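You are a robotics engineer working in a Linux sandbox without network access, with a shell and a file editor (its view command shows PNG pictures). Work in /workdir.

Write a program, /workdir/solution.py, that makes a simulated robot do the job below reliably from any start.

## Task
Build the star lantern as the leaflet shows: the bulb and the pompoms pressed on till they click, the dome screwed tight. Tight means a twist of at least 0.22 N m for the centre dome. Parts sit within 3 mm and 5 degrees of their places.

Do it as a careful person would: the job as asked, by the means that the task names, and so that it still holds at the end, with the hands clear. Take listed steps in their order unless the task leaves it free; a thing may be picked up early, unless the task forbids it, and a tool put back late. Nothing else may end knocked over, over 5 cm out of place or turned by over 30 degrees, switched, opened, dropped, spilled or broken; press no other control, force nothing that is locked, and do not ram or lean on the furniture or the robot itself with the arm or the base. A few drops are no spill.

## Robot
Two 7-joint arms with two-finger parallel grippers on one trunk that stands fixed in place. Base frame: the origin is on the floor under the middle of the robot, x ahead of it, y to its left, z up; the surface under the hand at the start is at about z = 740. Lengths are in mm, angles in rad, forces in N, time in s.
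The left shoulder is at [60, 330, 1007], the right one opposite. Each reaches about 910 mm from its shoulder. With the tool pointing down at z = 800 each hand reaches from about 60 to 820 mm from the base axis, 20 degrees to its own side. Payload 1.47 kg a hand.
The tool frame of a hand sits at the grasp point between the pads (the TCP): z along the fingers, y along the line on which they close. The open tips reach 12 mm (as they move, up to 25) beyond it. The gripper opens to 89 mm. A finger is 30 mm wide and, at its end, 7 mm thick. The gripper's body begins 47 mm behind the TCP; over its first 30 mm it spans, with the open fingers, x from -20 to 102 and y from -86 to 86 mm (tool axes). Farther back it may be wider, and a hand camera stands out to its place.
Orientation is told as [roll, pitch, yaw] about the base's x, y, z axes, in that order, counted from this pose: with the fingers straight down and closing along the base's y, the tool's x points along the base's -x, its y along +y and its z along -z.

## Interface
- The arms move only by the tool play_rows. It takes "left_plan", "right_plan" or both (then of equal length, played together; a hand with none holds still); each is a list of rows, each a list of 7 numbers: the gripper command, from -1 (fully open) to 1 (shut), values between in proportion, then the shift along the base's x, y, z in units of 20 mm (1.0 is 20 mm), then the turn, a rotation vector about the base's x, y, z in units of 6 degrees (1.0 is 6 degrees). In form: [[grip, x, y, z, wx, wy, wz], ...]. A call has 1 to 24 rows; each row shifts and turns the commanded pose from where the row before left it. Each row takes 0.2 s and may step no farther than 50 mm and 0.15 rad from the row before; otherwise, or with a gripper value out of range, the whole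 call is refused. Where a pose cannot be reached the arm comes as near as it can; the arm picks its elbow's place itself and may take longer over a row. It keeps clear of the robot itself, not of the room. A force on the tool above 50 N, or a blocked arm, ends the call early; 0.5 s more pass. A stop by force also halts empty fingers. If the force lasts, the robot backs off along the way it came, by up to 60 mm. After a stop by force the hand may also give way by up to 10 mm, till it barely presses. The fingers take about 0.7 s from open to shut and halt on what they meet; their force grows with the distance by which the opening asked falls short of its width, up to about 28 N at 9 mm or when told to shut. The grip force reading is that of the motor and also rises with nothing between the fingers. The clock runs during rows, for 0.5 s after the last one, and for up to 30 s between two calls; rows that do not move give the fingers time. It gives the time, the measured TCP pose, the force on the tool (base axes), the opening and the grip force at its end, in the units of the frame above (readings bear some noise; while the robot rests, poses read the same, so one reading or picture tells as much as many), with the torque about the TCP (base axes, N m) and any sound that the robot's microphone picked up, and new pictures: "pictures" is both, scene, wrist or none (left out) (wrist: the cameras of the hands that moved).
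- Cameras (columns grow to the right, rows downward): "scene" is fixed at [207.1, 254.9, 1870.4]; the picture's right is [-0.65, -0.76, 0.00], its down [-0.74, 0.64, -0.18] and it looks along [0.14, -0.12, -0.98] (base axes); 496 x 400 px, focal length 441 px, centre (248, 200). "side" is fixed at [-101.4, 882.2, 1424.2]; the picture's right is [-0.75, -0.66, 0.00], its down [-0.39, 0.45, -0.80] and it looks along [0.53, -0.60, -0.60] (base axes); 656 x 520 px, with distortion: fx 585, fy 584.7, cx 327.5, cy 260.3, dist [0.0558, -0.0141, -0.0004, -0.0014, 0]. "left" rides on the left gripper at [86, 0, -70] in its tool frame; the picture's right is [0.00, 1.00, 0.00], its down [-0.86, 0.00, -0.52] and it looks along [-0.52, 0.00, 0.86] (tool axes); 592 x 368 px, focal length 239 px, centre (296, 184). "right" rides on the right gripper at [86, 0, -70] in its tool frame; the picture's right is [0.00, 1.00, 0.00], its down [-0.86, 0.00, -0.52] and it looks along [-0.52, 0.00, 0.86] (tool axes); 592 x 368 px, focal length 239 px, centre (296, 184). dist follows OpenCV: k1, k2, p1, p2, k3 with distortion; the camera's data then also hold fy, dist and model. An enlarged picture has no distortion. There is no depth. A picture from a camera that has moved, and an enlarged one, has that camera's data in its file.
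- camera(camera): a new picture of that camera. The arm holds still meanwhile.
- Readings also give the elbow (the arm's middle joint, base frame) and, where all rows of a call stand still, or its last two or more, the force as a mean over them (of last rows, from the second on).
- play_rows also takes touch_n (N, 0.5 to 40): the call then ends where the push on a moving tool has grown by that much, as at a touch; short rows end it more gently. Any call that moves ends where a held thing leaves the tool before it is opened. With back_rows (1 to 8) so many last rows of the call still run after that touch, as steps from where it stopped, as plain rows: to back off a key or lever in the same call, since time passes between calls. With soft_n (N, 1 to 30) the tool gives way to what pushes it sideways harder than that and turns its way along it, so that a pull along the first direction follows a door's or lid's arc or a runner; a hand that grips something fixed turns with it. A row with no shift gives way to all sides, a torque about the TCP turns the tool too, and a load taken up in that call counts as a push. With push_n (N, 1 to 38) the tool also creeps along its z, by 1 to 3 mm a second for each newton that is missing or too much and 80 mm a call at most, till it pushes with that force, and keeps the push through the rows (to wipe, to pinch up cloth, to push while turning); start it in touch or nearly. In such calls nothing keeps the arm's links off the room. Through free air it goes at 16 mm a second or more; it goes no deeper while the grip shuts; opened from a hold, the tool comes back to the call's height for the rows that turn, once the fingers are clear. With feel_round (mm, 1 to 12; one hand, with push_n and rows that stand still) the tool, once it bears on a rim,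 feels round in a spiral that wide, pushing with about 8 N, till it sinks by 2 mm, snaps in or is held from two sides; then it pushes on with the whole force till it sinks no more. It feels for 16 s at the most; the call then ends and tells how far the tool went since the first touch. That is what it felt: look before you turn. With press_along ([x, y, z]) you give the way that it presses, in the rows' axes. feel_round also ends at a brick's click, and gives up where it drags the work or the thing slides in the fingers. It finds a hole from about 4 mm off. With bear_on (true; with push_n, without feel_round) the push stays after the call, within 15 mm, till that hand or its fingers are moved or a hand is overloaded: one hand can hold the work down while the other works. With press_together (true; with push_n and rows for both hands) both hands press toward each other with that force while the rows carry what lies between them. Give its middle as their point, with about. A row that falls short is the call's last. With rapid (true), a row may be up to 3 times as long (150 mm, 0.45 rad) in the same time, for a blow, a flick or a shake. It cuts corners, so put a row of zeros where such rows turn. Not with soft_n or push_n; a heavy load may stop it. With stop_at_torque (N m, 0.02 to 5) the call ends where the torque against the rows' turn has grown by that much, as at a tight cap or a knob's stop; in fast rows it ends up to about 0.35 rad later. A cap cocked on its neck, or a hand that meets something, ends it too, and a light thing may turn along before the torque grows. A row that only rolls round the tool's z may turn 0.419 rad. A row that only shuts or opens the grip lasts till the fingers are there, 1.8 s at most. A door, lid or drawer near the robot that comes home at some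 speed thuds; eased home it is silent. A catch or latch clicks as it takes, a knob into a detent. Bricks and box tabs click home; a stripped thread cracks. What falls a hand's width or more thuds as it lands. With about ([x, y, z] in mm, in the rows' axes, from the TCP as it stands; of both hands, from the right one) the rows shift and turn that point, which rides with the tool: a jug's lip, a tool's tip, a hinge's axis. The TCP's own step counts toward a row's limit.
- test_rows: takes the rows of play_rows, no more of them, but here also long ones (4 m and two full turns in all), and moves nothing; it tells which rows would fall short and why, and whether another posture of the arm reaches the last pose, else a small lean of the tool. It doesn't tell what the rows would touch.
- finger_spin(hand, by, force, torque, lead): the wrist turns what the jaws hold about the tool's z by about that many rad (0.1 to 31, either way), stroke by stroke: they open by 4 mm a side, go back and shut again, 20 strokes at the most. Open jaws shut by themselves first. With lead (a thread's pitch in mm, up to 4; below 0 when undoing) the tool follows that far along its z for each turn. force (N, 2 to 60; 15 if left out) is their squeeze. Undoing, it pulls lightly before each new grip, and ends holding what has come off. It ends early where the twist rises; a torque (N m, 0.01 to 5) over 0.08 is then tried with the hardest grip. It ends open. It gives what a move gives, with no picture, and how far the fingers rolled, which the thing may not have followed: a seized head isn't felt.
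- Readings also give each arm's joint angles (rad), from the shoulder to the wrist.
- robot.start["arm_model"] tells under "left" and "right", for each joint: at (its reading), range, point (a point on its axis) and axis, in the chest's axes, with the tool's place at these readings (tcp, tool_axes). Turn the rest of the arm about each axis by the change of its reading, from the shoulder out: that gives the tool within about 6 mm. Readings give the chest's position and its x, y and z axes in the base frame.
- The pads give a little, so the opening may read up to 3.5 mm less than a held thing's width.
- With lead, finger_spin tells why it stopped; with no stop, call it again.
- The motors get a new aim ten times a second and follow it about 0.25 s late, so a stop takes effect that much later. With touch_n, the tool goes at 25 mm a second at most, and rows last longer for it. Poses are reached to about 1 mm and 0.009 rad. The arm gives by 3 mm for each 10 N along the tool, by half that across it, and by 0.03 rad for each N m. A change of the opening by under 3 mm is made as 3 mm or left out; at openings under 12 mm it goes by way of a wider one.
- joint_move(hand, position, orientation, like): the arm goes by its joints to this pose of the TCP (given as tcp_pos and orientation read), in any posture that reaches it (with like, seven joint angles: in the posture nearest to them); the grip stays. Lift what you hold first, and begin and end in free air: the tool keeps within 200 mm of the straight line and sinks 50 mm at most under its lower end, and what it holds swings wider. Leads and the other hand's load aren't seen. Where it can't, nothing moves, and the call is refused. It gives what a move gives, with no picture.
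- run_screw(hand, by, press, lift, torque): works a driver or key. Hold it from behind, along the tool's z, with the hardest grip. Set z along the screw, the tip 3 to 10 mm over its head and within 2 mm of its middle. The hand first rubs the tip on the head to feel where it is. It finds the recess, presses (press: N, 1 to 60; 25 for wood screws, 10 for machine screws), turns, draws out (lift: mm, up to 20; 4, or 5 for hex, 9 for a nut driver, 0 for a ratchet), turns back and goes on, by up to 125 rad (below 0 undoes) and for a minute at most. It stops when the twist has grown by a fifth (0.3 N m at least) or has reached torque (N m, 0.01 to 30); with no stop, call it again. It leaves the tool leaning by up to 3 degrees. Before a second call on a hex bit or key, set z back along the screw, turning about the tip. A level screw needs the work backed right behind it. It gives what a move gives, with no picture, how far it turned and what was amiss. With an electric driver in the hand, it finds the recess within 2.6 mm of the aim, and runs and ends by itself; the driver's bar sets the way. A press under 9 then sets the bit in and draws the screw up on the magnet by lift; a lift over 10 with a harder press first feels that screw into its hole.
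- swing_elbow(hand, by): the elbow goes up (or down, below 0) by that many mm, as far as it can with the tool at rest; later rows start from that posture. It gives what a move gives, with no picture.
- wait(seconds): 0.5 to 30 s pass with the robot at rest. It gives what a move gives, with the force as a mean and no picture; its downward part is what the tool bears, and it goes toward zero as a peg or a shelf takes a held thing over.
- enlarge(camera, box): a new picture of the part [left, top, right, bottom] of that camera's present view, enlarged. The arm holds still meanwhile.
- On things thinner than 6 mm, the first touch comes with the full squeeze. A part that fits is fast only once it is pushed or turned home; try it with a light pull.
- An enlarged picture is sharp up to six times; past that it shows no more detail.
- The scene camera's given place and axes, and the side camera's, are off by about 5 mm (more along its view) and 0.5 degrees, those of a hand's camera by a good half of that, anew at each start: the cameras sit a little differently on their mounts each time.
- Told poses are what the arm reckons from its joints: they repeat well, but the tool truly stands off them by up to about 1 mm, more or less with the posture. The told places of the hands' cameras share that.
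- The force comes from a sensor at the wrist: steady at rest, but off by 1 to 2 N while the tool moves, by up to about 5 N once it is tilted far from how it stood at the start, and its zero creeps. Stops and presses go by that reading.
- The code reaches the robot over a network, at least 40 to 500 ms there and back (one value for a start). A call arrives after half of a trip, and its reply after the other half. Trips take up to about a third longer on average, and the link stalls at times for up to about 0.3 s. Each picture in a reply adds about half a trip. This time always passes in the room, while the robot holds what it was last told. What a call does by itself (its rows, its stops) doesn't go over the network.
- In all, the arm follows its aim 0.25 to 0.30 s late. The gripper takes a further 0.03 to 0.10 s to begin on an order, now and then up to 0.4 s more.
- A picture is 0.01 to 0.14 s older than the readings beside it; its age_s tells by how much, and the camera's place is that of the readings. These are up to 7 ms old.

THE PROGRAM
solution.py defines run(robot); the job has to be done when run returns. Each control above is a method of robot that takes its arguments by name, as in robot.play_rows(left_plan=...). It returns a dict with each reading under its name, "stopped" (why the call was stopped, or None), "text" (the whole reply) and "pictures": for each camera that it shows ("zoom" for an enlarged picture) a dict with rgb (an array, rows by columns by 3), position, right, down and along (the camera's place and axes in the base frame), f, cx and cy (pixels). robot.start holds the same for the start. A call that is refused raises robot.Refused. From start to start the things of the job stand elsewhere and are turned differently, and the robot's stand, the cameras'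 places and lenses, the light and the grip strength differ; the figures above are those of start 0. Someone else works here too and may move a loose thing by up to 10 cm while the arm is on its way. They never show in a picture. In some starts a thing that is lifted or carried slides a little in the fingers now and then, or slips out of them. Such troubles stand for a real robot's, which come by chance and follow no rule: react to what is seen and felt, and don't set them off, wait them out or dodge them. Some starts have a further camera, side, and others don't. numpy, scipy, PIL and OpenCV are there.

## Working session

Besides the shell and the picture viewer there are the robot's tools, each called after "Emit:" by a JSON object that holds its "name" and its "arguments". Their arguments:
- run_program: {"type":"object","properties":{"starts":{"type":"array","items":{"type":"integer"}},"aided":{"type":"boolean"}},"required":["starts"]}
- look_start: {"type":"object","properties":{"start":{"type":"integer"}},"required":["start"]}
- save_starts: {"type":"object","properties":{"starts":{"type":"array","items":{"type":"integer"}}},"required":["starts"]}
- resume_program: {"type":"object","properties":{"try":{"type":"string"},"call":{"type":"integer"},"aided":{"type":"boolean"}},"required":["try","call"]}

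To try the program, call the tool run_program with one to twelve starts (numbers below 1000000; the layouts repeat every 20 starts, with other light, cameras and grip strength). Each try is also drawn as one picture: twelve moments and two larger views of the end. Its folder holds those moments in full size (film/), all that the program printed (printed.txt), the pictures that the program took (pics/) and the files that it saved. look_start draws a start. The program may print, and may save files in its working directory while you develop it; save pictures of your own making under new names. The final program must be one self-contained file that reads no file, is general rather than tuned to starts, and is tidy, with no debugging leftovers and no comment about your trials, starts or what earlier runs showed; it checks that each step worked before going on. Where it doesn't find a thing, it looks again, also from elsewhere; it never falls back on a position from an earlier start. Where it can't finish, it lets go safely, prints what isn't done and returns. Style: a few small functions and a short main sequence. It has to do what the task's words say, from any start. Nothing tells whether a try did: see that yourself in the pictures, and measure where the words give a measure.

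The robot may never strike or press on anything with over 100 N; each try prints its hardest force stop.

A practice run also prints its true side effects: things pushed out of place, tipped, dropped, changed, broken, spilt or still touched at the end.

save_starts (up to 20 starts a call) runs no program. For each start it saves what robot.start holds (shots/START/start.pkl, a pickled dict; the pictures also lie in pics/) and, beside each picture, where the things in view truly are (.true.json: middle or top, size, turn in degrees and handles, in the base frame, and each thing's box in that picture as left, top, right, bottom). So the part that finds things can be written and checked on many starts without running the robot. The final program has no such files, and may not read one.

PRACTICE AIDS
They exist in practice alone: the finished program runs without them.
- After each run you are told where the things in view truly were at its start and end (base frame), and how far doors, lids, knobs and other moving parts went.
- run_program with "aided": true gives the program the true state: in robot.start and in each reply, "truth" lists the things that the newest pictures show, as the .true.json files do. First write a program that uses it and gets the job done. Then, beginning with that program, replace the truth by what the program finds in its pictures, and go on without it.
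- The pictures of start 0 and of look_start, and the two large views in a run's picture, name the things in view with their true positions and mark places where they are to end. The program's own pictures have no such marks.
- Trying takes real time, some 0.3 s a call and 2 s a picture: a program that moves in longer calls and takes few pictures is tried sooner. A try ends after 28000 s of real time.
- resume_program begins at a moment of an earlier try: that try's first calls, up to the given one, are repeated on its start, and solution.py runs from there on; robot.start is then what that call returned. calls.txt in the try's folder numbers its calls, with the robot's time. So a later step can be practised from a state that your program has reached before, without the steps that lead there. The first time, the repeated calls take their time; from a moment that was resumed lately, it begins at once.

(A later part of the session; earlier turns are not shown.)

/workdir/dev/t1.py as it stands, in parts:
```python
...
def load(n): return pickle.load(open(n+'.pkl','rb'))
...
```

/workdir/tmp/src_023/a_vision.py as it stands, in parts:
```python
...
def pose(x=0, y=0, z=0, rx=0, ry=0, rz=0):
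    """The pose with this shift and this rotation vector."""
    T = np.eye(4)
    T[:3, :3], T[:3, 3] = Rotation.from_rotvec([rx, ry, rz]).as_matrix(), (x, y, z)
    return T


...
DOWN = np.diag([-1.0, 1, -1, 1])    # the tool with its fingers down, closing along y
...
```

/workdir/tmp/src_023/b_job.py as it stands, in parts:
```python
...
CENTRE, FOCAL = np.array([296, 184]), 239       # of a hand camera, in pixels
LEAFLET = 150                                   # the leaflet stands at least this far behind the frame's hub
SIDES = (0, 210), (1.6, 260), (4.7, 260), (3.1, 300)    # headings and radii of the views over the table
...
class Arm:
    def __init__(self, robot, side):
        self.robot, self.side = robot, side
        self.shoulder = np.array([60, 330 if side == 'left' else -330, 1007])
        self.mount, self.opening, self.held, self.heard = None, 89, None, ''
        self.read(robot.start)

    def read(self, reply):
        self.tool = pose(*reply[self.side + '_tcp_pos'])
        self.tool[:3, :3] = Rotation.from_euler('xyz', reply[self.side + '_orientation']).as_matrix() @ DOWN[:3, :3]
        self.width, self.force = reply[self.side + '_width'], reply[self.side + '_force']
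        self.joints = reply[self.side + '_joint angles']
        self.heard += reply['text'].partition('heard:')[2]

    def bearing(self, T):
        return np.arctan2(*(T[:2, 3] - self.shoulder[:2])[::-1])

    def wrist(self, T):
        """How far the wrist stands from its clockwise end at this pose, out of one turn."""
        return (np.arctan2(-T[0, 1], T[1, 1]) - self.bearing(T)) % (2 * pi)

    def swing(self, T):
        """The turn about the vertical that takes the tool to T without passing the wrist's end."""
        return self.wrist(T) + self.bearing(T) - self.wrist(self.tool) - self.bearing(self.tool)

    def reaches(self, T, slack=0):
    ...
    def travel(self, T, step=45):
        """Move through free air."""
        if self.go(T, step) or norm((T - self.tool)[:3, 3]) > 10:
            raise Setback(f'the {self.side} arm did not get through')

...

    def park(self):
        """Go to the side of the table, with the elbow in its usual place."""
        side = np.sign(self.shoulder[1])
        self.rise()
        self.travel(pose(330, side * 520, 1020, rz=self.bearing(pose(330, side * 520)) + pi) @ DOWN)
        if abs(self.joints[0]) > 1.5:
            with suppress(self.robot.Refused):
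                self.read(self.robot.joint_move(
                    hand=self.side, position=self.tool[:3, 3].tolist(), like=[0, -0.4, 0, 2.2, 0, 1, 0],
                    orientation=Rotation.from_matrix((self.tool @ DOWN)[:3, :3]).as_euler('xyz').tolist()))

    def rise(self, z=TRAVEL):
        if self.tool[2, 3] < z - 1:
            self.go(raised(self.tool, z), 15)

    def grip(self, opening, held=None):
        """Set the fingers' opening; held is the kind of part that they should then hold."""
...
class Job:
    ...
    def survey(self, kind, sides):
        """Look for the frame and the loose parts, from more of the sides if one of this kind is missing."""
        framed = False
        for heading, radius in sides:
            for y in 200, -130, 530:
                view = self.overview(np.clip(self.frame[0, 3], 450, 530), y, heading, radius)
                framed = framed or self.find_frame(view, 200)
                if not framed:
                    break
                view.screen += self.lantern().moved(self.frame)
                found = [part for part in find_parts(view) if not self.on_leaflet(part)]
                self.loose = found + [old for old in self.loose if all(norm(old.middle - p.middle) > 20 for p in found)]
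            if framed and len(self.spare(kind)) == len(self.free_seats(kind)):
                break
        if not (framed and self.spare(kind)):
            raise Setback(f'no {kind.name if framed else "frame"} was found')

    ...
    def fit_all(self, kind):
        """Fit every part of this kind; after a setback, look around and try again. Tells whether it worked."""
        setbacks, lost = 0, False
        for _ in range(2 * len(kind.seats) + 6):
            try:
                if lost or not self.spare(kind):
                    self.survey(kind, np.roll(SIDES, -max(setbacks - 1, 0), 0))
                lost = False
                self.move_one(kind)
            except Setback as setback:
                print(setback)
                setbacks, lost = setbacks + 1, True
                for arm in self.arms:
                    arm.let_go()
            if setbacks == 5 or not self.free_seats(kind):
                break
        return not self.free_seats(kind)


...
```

```bash
cd /workdir/dev && python3 - <<'E'
from t1 import *
class Rb: pass
for s in list(range(20))+[118]:
    rb=Rb(); rb.start=pickle.load(open(f'/workdir/shots/{s}/start.pkl','rb'))
    o=''
    for side in ('left','right'):
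        a=Arm(rb,side); o+=f" | {a.tool[:3,3].round()} {np.round(rb.start[side+'_orientation'],1)} wr {np.degrees(a.wrist(a.tool)):.0f} q {np.round(a.joints,1)}"
    print(s,o)
E
for f in ../runs/02[012]*/log.txt; do echo $f $(head -3 $f | grep -m1 "go r" | cut -c1-200); done | sed 's/err.*q \[/q [/'
```

```text
0  | [ 416.  202. 1020.] [0. 0. 0.] wr 20 q [ 0.7 -0.3 -0.3  2.2 -0.1  1.3 -2.7] | [ 442. -139. 1065.] [0. 0. 0.] wr 333 q [ 1.5 -0.3 -0.9  1.9 -0.2  1.4 -2.5]
1  | [450. 109. 985.] [0. 0. 0.] wr 30 q [ 0.5 -0.1  0.   2.1  0.   1.1 -2.6] | [ 567. -278.  989.] [0. 0. 0.] wr 354 q [ 2.  -0.7 -1.5  1.8 -0.7  1.4 -2.5]
2  | [ 404.  226. 1037.] [ 0. -0.  0.] wr 17 q [ 0.6 -0.4 -0.3  2.2 -0.1  1.3 -2.7] | [ 423. -187. 1024.] [-0.  0.  0.] wr 339 q [ 1.4 -0.5 -0.9  2.2 -0.4  1.3 -2.4]
3  | [ 407.  220. 1087.] [0. 0. 0.] wr 18 q [ 0.6 -0.4 -0.3  2.1 -0.1  1.5 -2.7] | [ 419. -196. 1034.] [-0.  0.  0.] wr 340 q [ 1.4 -0.5 -0.8  2.2 -0.4  1.4 -2.4]
4  | [ 448.  118. 1008.] [0. 0. 0.] wr 29 q [ 0.7 -0.1 -0.2  2.1 -0.   1.2 -2.6] | [ 504. -221.  989.] [ 0. -0.  0.] wr 346 q [ 0.3 -0.1 -0.1  2.  -0.   1.2 -2.9]
5  | [ 429.  173. 1017.] [0. 0. 0.] wr 23 q [ 0.7 -0.3 -0.3  2.2 -0.1  1.2 -2.7] | [ 424. -186. 1079.] [ 0. -0.  0.] wr 338 q [ 1.4 -0.5 -0.8  2.  -0.4  1.5 -2.4]
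6  | [ 443.  134. 1035.] [0. 0. 0.] wr 27 q [ 0.8 -0.2 -0.3  2.  -0.1  1.3 -2.6] | [ 415. -261. 1092.] [0. 0. 0.] wr 349 q [ 1.5 -0.8 -0.9  2.  -0.6  1.7 -2.4]
7  | [ 433.  165. 1042.] [ 0. -0.  0.] wr 24 q [ 0.7 -0.2 -0.2  2.1 -0.1  1.3 -2.7] | [ 448. -229.  997.] [0. 0. 0.] wr 345 q [ 1.5 -0.6 -1.1  2.2 -0.5  1.3 -2.4]
8  | [ 444.  128. 1063.] [0. 0. 0.] wr 28 q [ 0.7 -0.2 -0.2  1.9 -0.   1.4 -2.6] | [ 439. -238. 1092.] [0. 0. 0.] wr 346 q [ 1.5 -0.6 -0.9  2.  -0.5  1.6 -2.5]
9  | [ 421.  193. 1050.] [0. 0. 0.] wr 21 q [ 0.7 -0.3 -0.3  2.1 -0.1  1.3 -2.7] | [ 470. -169.  985.] [-0. -0.  0.] wr 339 q [ 1.9 -0.6 -1.3  2.1 -0.6  1.3 -2.3]
10  | [ 381.   89. 1082.] [0. 0. 0.] wr 37 q [ 0.9 -0.3 -0.2  2.  -0.   1.4 -2.5] | [ 465. -286.  995.] [0. 0. 0.] wr 354 q [ 1.3 -0.5 -1.   2.2 -0.4  1.3 -2.7]
11  | [ 413.  207. 1021.] [-0.  0.  0.] wr 19 q [ 0.7 -0.4 -0.3  2.2 -0.1  1.3 -2.7] | [ 434. -160. 1019.] [-0.  0. -0.] wr 336 q [ 1.4 -0.4 -0.9  2.1 -0.3  1.3 -2.5]
12  | [588. 279. 998.] [0. 0. 0.] wr 6 q [ 2.1 -0.6 -1.7  1.7 -0.6  1.4 -2.6] | [ 429. -174. 1019.] [0. 0. 0.] wr 337 q [ 1.4 -0.4 -0.9  2.1 -0.3  1.3 -2.4]
13  | [ 438.  150. 1065.] [0. 0. 0.] wr 26 q [ 0.7 -0.2 -0.2  2.  -0.   1.4 -2.7] | [ 410. -214. 1089.] [0. 0. 0.] wr 342 q [ 1.4 -0.6 -0.8  2.  -0.4  1.5 -2.4]
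14  | [ 440.  142. 1012.] [0. 0. 0.] wr 26 q [ 0.7 -0.2 -0.2  2.1 -0.   1.2 -2.6] | [ 408. -219. 1092.] [-0. -0.  0.] wr 342 q [ 1.4 -0.6 -0.8  2.  -0.4  1.6 -2.4]
15  | [ 385.   67. 1059.] [0. 0. 0.] wr 39 q [ 0.7 -0.2 -0.   2.  -0.   1.4 -2.5] | [ 445. -322.  995.] [0. 0. 0.] wr 359 q [ 1.2 -0.6 -1.   2.2 -0.5  1.3 -2.6]
16  | [ 442.  136. 1021.] [0. 0. 0.] wr 27 q [ 0.7 -0.2 -0.2  2.1 -0.   1.2 -2.6] | [ 418. -200. 1083.] [ 0. -0.  0.] wr 340 q [ 1.4 -0.5 -0.8  2.  -0.4  1.5 -2.4]
17  | [ 438.  147. 1029.] [0. 0. 0.] wr 26 q [ 0.7 -0.2 -0.2  2.1 -0.   1.3 -2.6] | [ 402. -230. 1055.] [0. 0. 0.] wr 344 q [ 1.3 -0.7 -0.8  2.2 -0.4  1.5 -2.4]
18  | [ 390.   44. 1093.] [ 0. -0.  0.] wr 41 q [ 0.7 -0.1 -0.   1.8 -0.   1.4 -2.4] | [ 421. -282. 1058.] [0. 0. 0.] wr 352 q [ 1.5 -0.9 -0.9  2.1 -0.6  1.6 -2.4]
19  | [ 450.  108. 1037.] [0. 0. 0.] wr 30 q [ 0.5 -0.1  0.   2.   0.   1.3 -2.6] | [ 428. -176. 1060.] [ 0. -0.  0.] wr 337 q [ 1.5 -0.5 -0.9  2.  -0.3  1.4 -2.4]
118  | [ 442.  138. 1015.] [0. 0. 0.] wr 27 q [ 0.7 -0.2 -0.2  2.1 -0.   1.2 -2.6] | [ 432. -314. 1010.] [ 0.  0. -0.] wr 357 q [-1.1 -0.7  0.9  2.2  0.5  1.4  2.7]
../runs/020_start0/log.txt [2] go r at [ 330.9 -520.3 1018.8] wr 180 q [ 0.1 -0.6 -0.6 2.3 -0.3 1.3 0.3]
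../runs/020_start1/log.txt [2] go r at [ 328.2 -521.3 1021.3] wr 180 q [ 0.3 -0.7 -0.7 2.3 -0.4 1.4 0.4]
../runs/020_start11/log.txt [2] go r at [ 328.8 -519.9 1021.1] wr 180 q [ 0.1 -0.6 -0.6 2.3 -0.3 1.3 0.3]
../runs/020_start14/log.txt [2] go r at [ 329.2 -521.5 1018.5] wr 180 q [ 0.1 -0.6 -0.5 2.4 -0.3 1.3 0.3]
../runs/020_start16/log.txt [2] go r at [ 329.3 -521.6 1021.8] wr 180 q [ 0.1 -0.6 -0.5 2.3 -0.3 1.3 0.3]
../runs/020_start17/log.txt [2] go r at [ 328.4 -519. 1019.9] wr 180 q [ 0. -0.6 -0.5 2.4 -0.3 1.3 0.3]
../runs/020_start18/log.txt [2] go r at [ 328.6 -519.6 1020. ] wr 180 q [ 0.2 -0.7 -0.6 2.3 -0.4 1.4 0.4]
../runs/020_start4/log.txt [2] go r at [ 328.5 -521.6 1021.3] wr 180 q [-0.5 -0.5 -0.1 2.4 -0. 1.3 0. ]
../runs/020_start5/log.txt [2] go r at [ 329.1 -520.8 1020.1] wr 180 q [ 0.1 -0.6 -0.6 2.3 -0.3 1.3 0.3]
../runs/020_start6/log.txt [2] go r at [ 330.5 -520.8 1019.2] wr 180 q [ 0.2 -0.6 -0.6 2.3 -0.4 1.4 0.4]
../runs/020_start7/log.txt [2] go r at [ 329.2 -520.5 1021.7] wr 180 q [ 0.1 -0.6 -0.6 2.3 -0.3 1.4 0.3]
../runs/020_start9/log.txt [2] go r at [ 328.9 -521.3 1019.9] wr 181 q [ 0.3 -0.7 -0.7 2.3 -0.4 1.4 0.4]
../runs/021_start22/log.txt [2] go r at [ 329.3 -521.9 1020.7] wr 180 q [ 0.1 -0.6 -0.6 2.3 -0.3 1.3 0.3]
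../runs/021_start23/log.txt [2] go r at [ 330.6 -520. 1020.7] wr 180 q [ 0.1 -0.6 -0.5 2.3 -0.3 1.3 0.3]
../runs/021_start24/log.txt [2] go r at [ 329.1 -520.3 1020.5] wr 180 q [ 0.1 -0.6 -0.5 2.3 -0.3 1.3 0.3]
../runs/021_start27/log.txt [2] go r at [ 329.3 -521. 1019.9] wr 180 q [ 0.1 -0.6 -0.5 2.3 -0.3 1.3 0.3]
../runs/021_start28/log.txt [2] go r at [ 329.9 -521.4 1018.9] wr 180 q [ 0.2 -0.6 -0.6 2.3 -0.4 1.4 0.3]
../runs/021_start30/log.txt [2] go r at [ 328.7 -520.1 1019.1] wr 180 q [ 0.1 -0.6 -0.5 2.4 -0.3 1.3 0.3]
../runs/021_start32/log.txt [2] go r at [ 329.5 -520.7 1020.9] wr 180 q [-0.3 -0.5 -0.2 2.4 -0.1 1.3 0.1]
../runs/021_start33/log.txt [2] go r at [ 330.7 -519.3 1019.5] wr 180 q [ 0.1 -0.6 -0.5 2.4 -0.3 1.3 0.3]
../runs/021_start35/log.txt [2] go r at [ 330.9 -519.5 1020.8] wr 180 q [ 0. -0.6 -0.5 2.3 -0.3 1.3 0.3]
../runs/021_start38/log.txt [1] go r at [ 329.2 -519.2 1020.2] wr 180 q [-0.6 -0.5 -0. 2.4 -0. 1.3 0. ]
../runs/021_start39/log.txt [2] go r at [ 330.1 -519.5 1019.7] wr 180 q [ 0.1 -0.6 -0.6 2.3 -0.3 1.3 0.3]
../runs/021_start41/log.txt [2] go r at [ 328.6 -520.2 1019.3] wr 180 q [ 0.2 -0.6 -0.6 2.3 -0.4 1.4 0.3]
../runs/022_start20/log.txt [2] go r at [ 329. -520.7 1020.5] wr 180 q [ 0.1 -0.6 -0.5 2.3 -0.3 1.3 0.3]
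../runs/022_start25/log.txt [2] go r at [ 329.9 -518.9 1019.8] wr 180 q [-2.7 0.8 2.4 2.3 -0.5 1.5 0.5]
../runs/022_start26/log.txt [2] go r at [ 329. -521.5 1021.3] wr 180 q [ 0.1 -0.6 -0.6 2.3 -0.3 1.4 0.3]
../runs/022_start29/log.txt [2] go r at [ 328.8 -519.2 1019.2] wr 180 q [ 0.1 -0.6 -0.6 2.4 -0.3 1.3 0.3]
```

Emit:
{"name": "save_starts", "arguments": {"starts": [200,201,202,203,204,205,206,207,208,209,210,211,212,213,214,215,216,217,218,219]}}

```text
shots/200: start.pkl, pics/000_scene.true.json, pics/000_right.true.json, pics/000_left.true.json, pics/000_side.true.json
shots/201: start.pkl, pics/000_scene.true.json, pics/000_right.true.json, pics/000_left.true.json, pics/000_side.true.json
shots/202: start.pkl, pics/000_scene.true.json, pics/000_right.true.json, pics/000_left.true.json, pics/000_side.true.json
shots/203: start.pkl, pics/000_scene.true.json, pics/000_right.true.json, pics/000_left.true.json, pics/000_side.true.json
shots/204: start.pkl, pics/000_scene.true.json, pics/000_right.true.json, pics/000_left.true.json, pics/000_side.true.json
shots/205: start.pkl, pics/000_scene.true.json, pics/000_right.true.json, pics/000_left.true.json, pics/000_side.true.json
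shots/206: start.pkl, pics/000_scene.true.json, pics/000_right.true.json, pics/000_left.true.json, pics/000_side.true.json
shots/207: start.pkl, pics/000_scene.true.json, pics/000_right.true.json, pics/000_left.true.json, pics/000_side.true.json
shots/208: start.pkl, pics/000_scene.true.json, pics/000_right.true.json, pics/000_left.true.json, pics/000_side.true.json
shots/209: start.pkl, pics/000_scene.true.json, pics/000_right.true.json, pics/000_left.true.json, pics/000_side.true.json
shots/210: start.pkl, pics/000_scene.true.json, pics/000_right.true.json, pics/000_left.true.json, pics/000_side.true.json
shots/211: start.pkl, pics/000_scene.true.json, pics/000_right.true.json, pics/000_left.true.json, pics/000_side.true.json
shots/212: start.pkl, pics/000_scene.true.json, pics/000_right.true.json, pics/000_left.true.json, pics/000_side.true.json
shots/213: start.pkl, pics/000_scene.true.json, pics/000_right.true.json, pics/000_left.true.json, pics/000_side.true.json
shots/214: start.pkl, pics/000_scene.true.json, pics/000_right.true.json, pics/000_left.true.json, pics/000_side.true.json
shots/215: start.pkl, pics/000_scene.true.json, pics/000_right.true.json, pics/000_left.true.json, pics/000_side.true.json
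shots/216: start.pkl, pics/000_scene.true.json, pics/000_right.true.json, pics/000_left.true.json, pics/000_side.true.json
shots/217: start.pkl, pics/000_scene.true.json, pics/000_right.true.json, pics/000_left.true.json, pics/000_side.true.json
shots/218: start.pkl, pics/000_scene.true.json, pics/000_right.true.json, pics/000_left.true.json, pics/000_side.true.json
shots/219: start.pkl, pics/000_scene.true.json, pics/000_right.true.json, pics/000_left.true.json, pics/000_side.true.json
```

Emit:
{"name": "save_starts", "arguments": {"starts": [220,221,222,223,224,225,226,227,228,229,230,231,232,233,234,235,236,237,238,239]}}

```text
shots/220: start.pkl, pics/000_scene.true.json, pics/000_right.true.json, pics/000_left.true.json, pics/000_side.true.json
shots/221: start.pkl, pics/000_scene.true.json, pics/000_right.true.json, pics/000_left.true.json, pics/000_side.true.json
shots/222: start.pkl, pics/000_scene.true.json, pics/000_right.true.json, pics/000_left.true.json, pics/000_side.true.json
shots/223: start.pkl, pics/000_scene.true.json, pics/000_right.true.json, pics/000_left.true.json, pics/000_side.true.json
shots/224: start.pkl, pics/000_scene.true.json, pics/000_right.true.json, pics/000_left.true.json, pics/000_side.true.json
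shots/225: start.pkl, pics/000_scene.true.json, pics/000_right.true.json, pics/000_left.true.json, pics/000_side.true.json
shots/226: start.pkl, pics/000_scene.true.json, pics/000_right.true.json, pics/000_left.true.json, pics/000_side.true.json
shots/227: start.pkl, pics/000_scene.true.json, pics/000_right.true.json, pics/000_left.true.json, pics/000_side.true.json
shots/228: start.pkl, pics/000_scene.true.json, pics/000_right.true.json, pics/000_left.true.json, pics/000_side.true.json
shots/229: start.pkl, pics/000_scene.true.json, pics/000_right.true.json, pics/000_left.true.json, pics/000_side.true.json
shots/230: start.pkl, pics/000_scene.true.json, pics/000_right.true.json, pics/000_left.true.json, pics/000_side.true.json
shots/231: start.pkl, pics/000_scene.true.json, pics/000_right.true.json, pics/000_left.true.json, pics/000_side.true.json
shots/232: start.pkl, pics/000_scene.true.json, pics/000_right.true.json, pics/000_left.true.json, pics/000_side.true.json
shots/233: start.pkl, pics/000_scene.true.json, pics/000_right.true.json, pics/000_left.true.json, pics/000_side.true.json
shots/234: start.pkl, pics/000_scene.true.json, pics/000_right.true.json, pics/000_left.true.json, pics/000_side.true.json
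shots/235: start.pkl, pics/000_scene.true.json, pics/000_right.true.json, pics/000_left.true.json, pics/000_side.true.json
shots/236: start.pkl, pics/000_scene.true.json, pics/000_right.true.json, pics/000_left.true.json, pics/000_side.true.json
shots/237: start.pkl, pics/000_scene.true.json, pics/000_right.true.json, pics/000_left.true.json, pics/000_side.true.json
shots/238: start.pkl, pics/000_scene.true.json, pics/000_right.true.json, pics/000_left.true.json, pics/000_side.true.json
shots/239: start.pkl, pics/000_scene.true.json, pics/000_right.true.json, pics/000_left.true.json, pics/000_side.true.json
```

Emit:
{"name": "save_starts", "arguments": {"starts": [240,241,242,243,244,245,246,247,248,249,250,251,252,253,254,255,256,257,258,259]}}

```text
shots/240: start.pkl, pics/000_scene.true.json, pics/000_right.true.json, pics/000_left.true.json, pics/000_side.true.json
shots/241: start.pkl, pics/000_scene.true.json, pics/000_right.true.json, pics/000_left.true.json, pics/000_side.true.json
shots/242: start.pkl, pics/000_scene.true.json, pics/000_right.true.json, pics/000_left.true.json, pics/000_side.true.json
shots/243: start.pkl, pics/000_scene.true.json, pics/000_right.true.json, pics/000_left.true.json, pics/000_side.true.json
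shots/244: start.pkl, pics/000_scene.true.json, pics/000_right.true.json, pics/000_left.true.json, pics/000_side.true.json
shots/245: start.pkl, pics/000_scene.true.json, pics/000_right.true.json, pics/000_left.true.json, pics/000_side.true.json
shots/246: start.pkl, pics/000_scene.true.json, pics/000_right.true.json, pics/000_left.true.json, pics/000_side.true.json
shots/247: start.pkl, pics/000_scene.true.json, pics/000_right.true.json, pics/000_left.true.json, pics/000_side.true.json
shots/248: start.pkl, pics/000_scene.true.json, pics/000_right.true.json, pics/000_left.true.json, pics/000_side.true.json
shots/249: start.pkl, pics/000_scene.true.json, pics/000_right.true.json, pics/000_left.true.json, pics/000_side.true.json
shots/250: start.pkl, pics/000_scene.true.json, pics/000_right.true.json, pics/000_left.true.json, pics/000_side.true.json
shots/251: start.pkl, pics/000_scene.true.json, pics/000_right.true.json, pics/000_left.true.json, pics/000_side.true.json
shots/252: start.pkl, pics/000_scene.true.json, pics/000_right.true.json, pics/000_left.true.json, pics/000_side.true.json
shots/253: start.pkl, pics/000_scene.true.json, pics/000_right.true.json, pics/000_left.true.json, pics/000_side.true.json
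shots/254: start.pkl, pics/000_scene.true.json, pics/000_right.true.json, pics/000_left.true.json, pics/000_side.true.json
shots/255: start.pkl, pics/000_scene.true.json, pics/000_right.true.json, pics/000_left.true.json, pics/000_side.true.json
shots/256: start.pkl, pics/000_scene.true.json, pics/000_right.true.json, pics/000_left.true.json, pics/000_side.true.json
shots/257: start.pkl, pics/000_scene.true.json, pics/000_right.true.json, pics/000_left.true.json, pics/000_side.true.json
shots/258: start.pkl, pics/000_scene.true.json, pics/000_right.true.json, pics/000_left.true.json, pics/000_side.true.json
shots/259: start.pkl, pics/000_scene.true.json, pics/000_right.true.json, pics/000_left.true.json, pics/000_side.true.json
```

Emit:
{"name": "save_starts", "arguments": {"starts": [260,261,262,263,264,265,266,267,268,269,270,271,272,273,274,275,276,277,278,279]}}

```text
shots/260: start.pkl, pics/000_scene.true.json, pics/000_right.true.json, pics/000_left.true.json, pics/000_side.true.json
shots/261: start.pkl, pics/000_scene.true.json, pics/000_right.true.json, pics/000_left.true.json, pics/000_side.true.json
shots/262: start.pkl, pics/000_scene.true.json, pics/000_right.true.json, pics/000_left.true.json, pics/000_side.true.json
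shots/263: start.pkl, pics/000_scene.true.json, pics/000_right.true.json, pics/000_left.true.json, pics/000_side.true.json
shots/264: start.pkl, pics/000_scene.true.json, pics/000_right.true.json, pics/000_left.true.json, pics/000_side.true.json
shots/265: start.pkl, pics/000_scene.true.json, pics/000_right.true.json, pics/000_left.true.json, pics/000_side.true.json
shots/266: start.pkl, pics/000_scene.true.json, pics/000_right.true.json, pics/000_left.true.json, pics/000_side.true.json
shots/267: start.pkl, pics/000_scene.true.json, pics/000_right.true.json, pics/000_left.true.json, pics/000_side.true.json
shots/268: start.pkl, pics/000_scene.true.json, pics/000_right.true.json, pics/000_left.true.json, pics/000_side.true.json
shots/269: start.pkl, pics/000_scene.true.json, pics/000_right.true.json, pics/000_left.true.json, pics/000_side.true.json
shots/270: start.pkl, pics/000_scene.true.json, pics/000_right.true.json, pics/000_left.true.json, pics/000_side.true.json
shots/271: start.pkl, pics/000_scene.true.json, pics/000_right.true.json, pics/000_left.true.json, pics/000_side.true.json
shots/272: start.pkl, pics/000_scene.true.json, pics/000_right.true.json, pics/000_left.true.json, pics/000_side.true.json
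shots/273: start.pkl, pics/000_scene.true.json, pics/000_right.true.json, pics/000_left.true.json, pics/000_side.true.json
shots/274: start.pkl, pics/000_scene.true.json, pics/000_right.true.json, pics/000_left.true.json, pics/000_side.true.json
shots/275: start.pkl, pics/000_scene.true.json, pics/000_right.true.json, pics/000_left.true.json, pics/000_side.true.json
shots/276: start.pkl, pics/000_scene.true.json, pics/000_right.true.json, pics/000_left.true.json, pics/000_side.true.json
shots/277: start.pkl, pics/000_scene.true.json, pics/000_right.true.json, pics/000_left.true.json, pics/000_side.true.json
shots/278: start.pkl, pics/000_scene.true.json, pics/000_right.true.json, pics/000_left.true.json, pics/000_side.true.json
shots/279: start.pkl, pics/000_scene.true.json, pics/000_right.true.json, pics/000_left.true.json, pics/000_side.true.json
```

Emit:
{"name": "save_starts", "arguments": {"starts": [25,38,281,282,283,284,285,286,287,288,289,290,291,292,293,294,295,296,297,298]}}

```text
shots/25: start.pkl, pics/000_scene.true.json, pics/000_right.true.json, pics/000_left.true.json, pics/000_side.true.json
shots/38: start.pkl, pics/000_scene.true.json, pics/000_right.true.json, pics/000_left.true.json, pics/000_side.true.json
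shots/281: start.pkl, pics/000_scene.true.json, pics/000_right.true.json, pics/000_left.true.json, pics/000_side.true.json
shots/282: start.pkl, pics/000_scene.true.json, pics/000_right.true.json, pics/000_left.true.json, pics/000_side.true.json
shots/283: start.pkl, pics/000_scene.true.json, pics/000_right.true.json, pics/000_left.true.json, pics/000_side.true.json
shots/284: start.pkl, pics/000_scene.true.json, pics/000_right.true.json, pics/000_left.true.json, pics/000_side.true.json
shots/285: start.pkl, pics/000_scene.true.json, pics/000_right.true.json, pics/000_left.true.json, pics/000_side.true.json
shots/286: start.pkl, pics/000_scene.true.json, pics/000_right.true.json, pics/000_left.true.json, pics/000_side.true.json
shots/287: start.pkl, pics/000_scene.true.json, pics/000_right.true.json, pics/000_left.true.json, pics/000_side.true.json
shots/288: start.pkl, pics/000_scene.true.json, pics/000_right.true.json, pics/000_left.true.json, pics/000_side.true.json
shots/289: start.pkl, pics/000_scene.true.json, pics/000_right.true.json, pics/000_left.true.json, pics/000_side.true.json
shots/290: start.pkl, pics/000_scene.true.json, pics/000_right.true.json, pics/000_left.true.json, pics/000_side.true.json
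shots/291: start.pkl, pics/000_scene.true.json, pics/000_right.true.json, pics/000_left.true.json, pics/000_side.true.json
shots/292: start.pkl, pics/000_scene.true.json, pics/000_right.true.json, pics/000_left.true.json, pics/000_side.true.json
shots/293: start.pkl, pics/000_scene.true.json, pics/000_right.true.json, pics/000_left.true.json, pics/000_side.true.json
shots/294: start.pkl, pics/000_scene.true.json, pics/000_right.true.json, pics/000_left.true.json, pics/000_side.true.json
shots/295: start.pkl, pics/000_scene.true.json, pics/000_right.true.json, pics/000_left.true.json, pics/000_side.true.json
shots/296: start.pkl, pics/000_scene.true.json, pics/000_right.true.json, pics/000_left.true.json, pics/000_side.true.json
shots/297: start.pkl, pics/000_scene.true.json, pics/000_right.true.json, pics/000_left.true.json, pics/000_side.true.json
shots/298: start.pkl, pics/000_scene.true.json, pics/000_right.true.json, pics/000_left.true.json, pics/000_side.true.json
```

```bash
cd /workdir/dev; cat > post.py <<'E'
from t1 import *
import os
class Rb: pass
S=sorted(int(d) for d in os.listdir('/workdir/shots') if d.isdigit()); P={'left':[],'right':[]}; other=[]
for s in S:
    rb=Rb(); rb.start=pickle.load(open(f'/workdir/shots/{s}/start.pkl','rb'))
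    other.append([*rb.start['chest position'],rb.start['chest axes'][0][1],*[rb.start['pictures']['left'][k] for k in ('f','cx','cy')],*[rb.start['pictures']['right'][k] for k in ('f','cx','cy')],rb.start['left_width'],rb.start['right_width']])
    for side in ('left','right'):
        a=Arm(rb,side); q=np.array(a.joints); sg=1 if side=='left' else -1; w=a.wrist(a.tool)
        off=np.degrees(pi+sg*q[6]-w); P[side].append([*a.tool[:3,3],*rb.start[side+'_orientation'],*rb.start[side+'_elbow'],*q])
        if abs(off)>65 or abs(q[0:5:2]).max()>1.9 or q[5]<0.8:
            print(s,side[0],a.tool[:3,3].round(),'wr',round(np.degrees(w)),'off',round(off),q.round(1),'elbow z',round(rb.start[side+'_elbow'][2]))
np.set_printoptions(suppress=True,linewidth=200,precision=2)
for k,v in P.items(): print(k,len(v)); print(np.min(v,0)); print(np.max(v,0))
print(np.min(other,0)); print(np.max(other,0))
E
python3 post.py
```

```text
1 r [ 567. -278.  989.] wr 354 off -29 [ 2.  -0.7 -1.5  1.8 -0.7  1.4 -2.5] elbow z 1229
12 l [588. 279. 998.] wr 6 off 25 [ 2.1 -0.6 -1.7  1.7 -0.6  1.4 -2.6] elbow z 1239
118 r [ 432. -314. 1010.] wr 357 off -332 [-1.1 -0.7  0.9  2.2  0.5  1.4  2.7] elbow z 1254
226 r [ 552. -347.  983.] wr 2 off 333 [ 1.8 -0.6 -1.5  1.9 -0.7  1.3 -2.7] elbow z 1245
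258 r [ 436. -333. 1092.] wr 0 off 315 [ 1.7 -1.  -0.9  1.9 -0.8  1.9 -2.4] elbow z 1181
259 r [ 576. -322.  984.] wr 359 off -31 [ 2.  -0.8 -1.6  1.8 -0.8  1.4 -2.6] elbow z 1218
270 r [ 421. -328. 1012.] wr 360 off -335 [-1.  -0.6  0.8  2.3  0.5  1.4  2.7] elbow z 1264
282 l [571. 261. 997.] wr 8 off 22 [ 2.1 -0.5 -1.7  1.8 -0.6  1.3 -2.6] elbow z 1255
297 r [ 485. -315. 1047.] wr 358 off -336 [-1.4 -0.6  1.1  2.   0.5  1.4  2.8] elbow z 1268
left 121
[ 355.8    44.3   983.9    -0.     -0.     -0.      2.    295.2  1239.      0.07   -0.69   -1.69    1.68   -0.64    1.14   -2.83]
[ 588.2   278.9  1092.6     0.      0.      0.    199.    490.1  1305.1     2.13    0.13    0.41    2.25    0.02    1.59   -2.37]
right 121
[ 359.4  -396.3   983.3    -0.01   -0.01   -0.     -8.   -563.   1181.1    -1.68   -1.05   -1.55    1.76   -0.81    1.14   -2.9 ]
[ 576.5   -91.7  1092.9     0.      0.      0.01  190.   -165.9  1304.      2.02    0.42    1.68    2.28    0.54    1.89    2.83]
[  -0.3   -0.3 1006.8    0.   239.2  296.   184.   239.2  296.   184.    88.7   88.7]
[   0.3    0.3 1007.2    0.   239.2  296.   184.   239.2  296.   184.    89.    89. ]
```

```bash
cd /workdir && python3 - <<'E'
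p='src/b_job.py'; s=open(p).read()
def rep(a,b):
    global s
    assert s.count(a)==1,a
    s=s.replace(a,b)
rep('''        self.robot, self.side = robot, side
        self.shoulder = np.array([60, 330 if side == 'left' else -330, 1007])
''','''        self.robot, self.side, self.sign = robot, side, 1 if side == 'left' else -1
        self.shoulder = np.array([60, self.sign * 330, 1007])
''')
rep('''        return self.wrist(T) + self.bearing(T) - self.wrist(self.tool) - self.bearing(self.tool)
''','''        now = np.unwrap([pi + self.sign * self.joints[6], self.wrist(self.tool)])[1]    # it may be just past an end
        return self.wrist(T) + self.bearing(T) - now - self.bearing(self.tool)
''')
a=s.index('    def park(self):'); b=s.index('    def rise(self')
s=s[:a]+'''    def park(self):
        """Go to the side of the table; by the joints if the arm is stuck or far from its usual posture."""
        place = pose(330, self.sign * 520, 1020)
        T = place @ pose(rz=self.bearing(place) + pi) @ DOWN
        self.rise()
        with suppress(Setback):
            self.travel(T)
            if abs(np.subtract(self.joints, POSTURE)).max() < 1.5:
                return
        self.rise(950)
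        with suppress(self.robot.Refused):
            angles = Rotation.from_matrix((T @ DOWN)[:3, :3]).as_euler('xyz').tolist()
            self.read(self.robot.joint_move(hand=self.side, position=T[:3, 3].tolist(), orientation=angles, like=POSTURE))
        self.travel(T)

'''+s[b:]
rep('''            angles = Rotation.from_matrix((T @ DOWN)[:3, :3]).as_euler('xyz').tolist()
            self.read(self.robot.joint_move(hand=self.side, position=T[:3, 3].tolist(), orientation=angles, like=POSTURE))
''','''            self.read(self.robot.joint_move(
                hand=self.side, position=T[:3, 3].tolist(), like=POSTURE,
                orientation=Rotation.from_matrix((T @ DOWN)[:3, :3]).as_euler('xyz').tolist()))
''')
rep('''LEAFLET = 150  ''','''POSTURE = [0, -0.4, 0, 2.2, 0, 1, 0]            # an arm's usual joint angles
LEAFLET = 150  ''')
rep('''        framed = False
''','''        for arm in self.arms:
            arm.park()
        framed = False
''')
open(p,'w').write(s)
E
cat > src/z_start.py <<'E'


# ================= development only: stop after the first survey
def _fa3(job, kind):
    if norm(job.arms[1].tool[:3, 3] - (485, -315, 1047)) < 3:
        print('old swing'); Arm.swing = lambda s, T: s.wrist(T) + s.bearing(T) - s.wrist(s.tool) - s.bearing(s.tool)
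    job.survey(kind, SIDES); print(len(job.loose), 'found; joints', [np.round(a.joints, 1) for a in job.arms]); return False
Job.fit_all = _fa3
E
./build.sh z_debug.py z_start.py; cd dev; python3 - <<'E'
import pickle,os,numpy as np
r=[]
for d in os.listdir('../shots'):
    s=pickle.load(open(f'../shots/{d}/start.pkl','rb')); r.append((int(d),s['right_joint angles'][:3],s['left_joint angles'][:3]))
print(sorted(r,key=lambda x:-x[1][1])[:5]); print(sorted(r,key=lambda x:-x[2][1])[:3])
E
```

```text
923 ../dev/sol.py
[(25, [-1.356, 0.421, 1.677], [0.702, -0.22, -0.234]), (249, [-1.244, 0.421, 1.611], [0.686, -0.208, -0.236]), (252, [0.251, 0.042, 0.222], [1.47, -0.686, -0.81]), (4, [0.328, -0.058, -0.086], [0.712, -0.119, -0.201]), (222, [0.911, -0.171, -0.422], [0.691, -0.18, -0.227])]
[(255, [1.517, -0.817, -0.974], [0.073, 0.127, 0.412]), (228, [1.283, -0.791, -0.693], [0.464, 0.038, 0.14]), (38, [-1.051, -0.508, 0.75], [0.473, -0.005, 0.103])]
```

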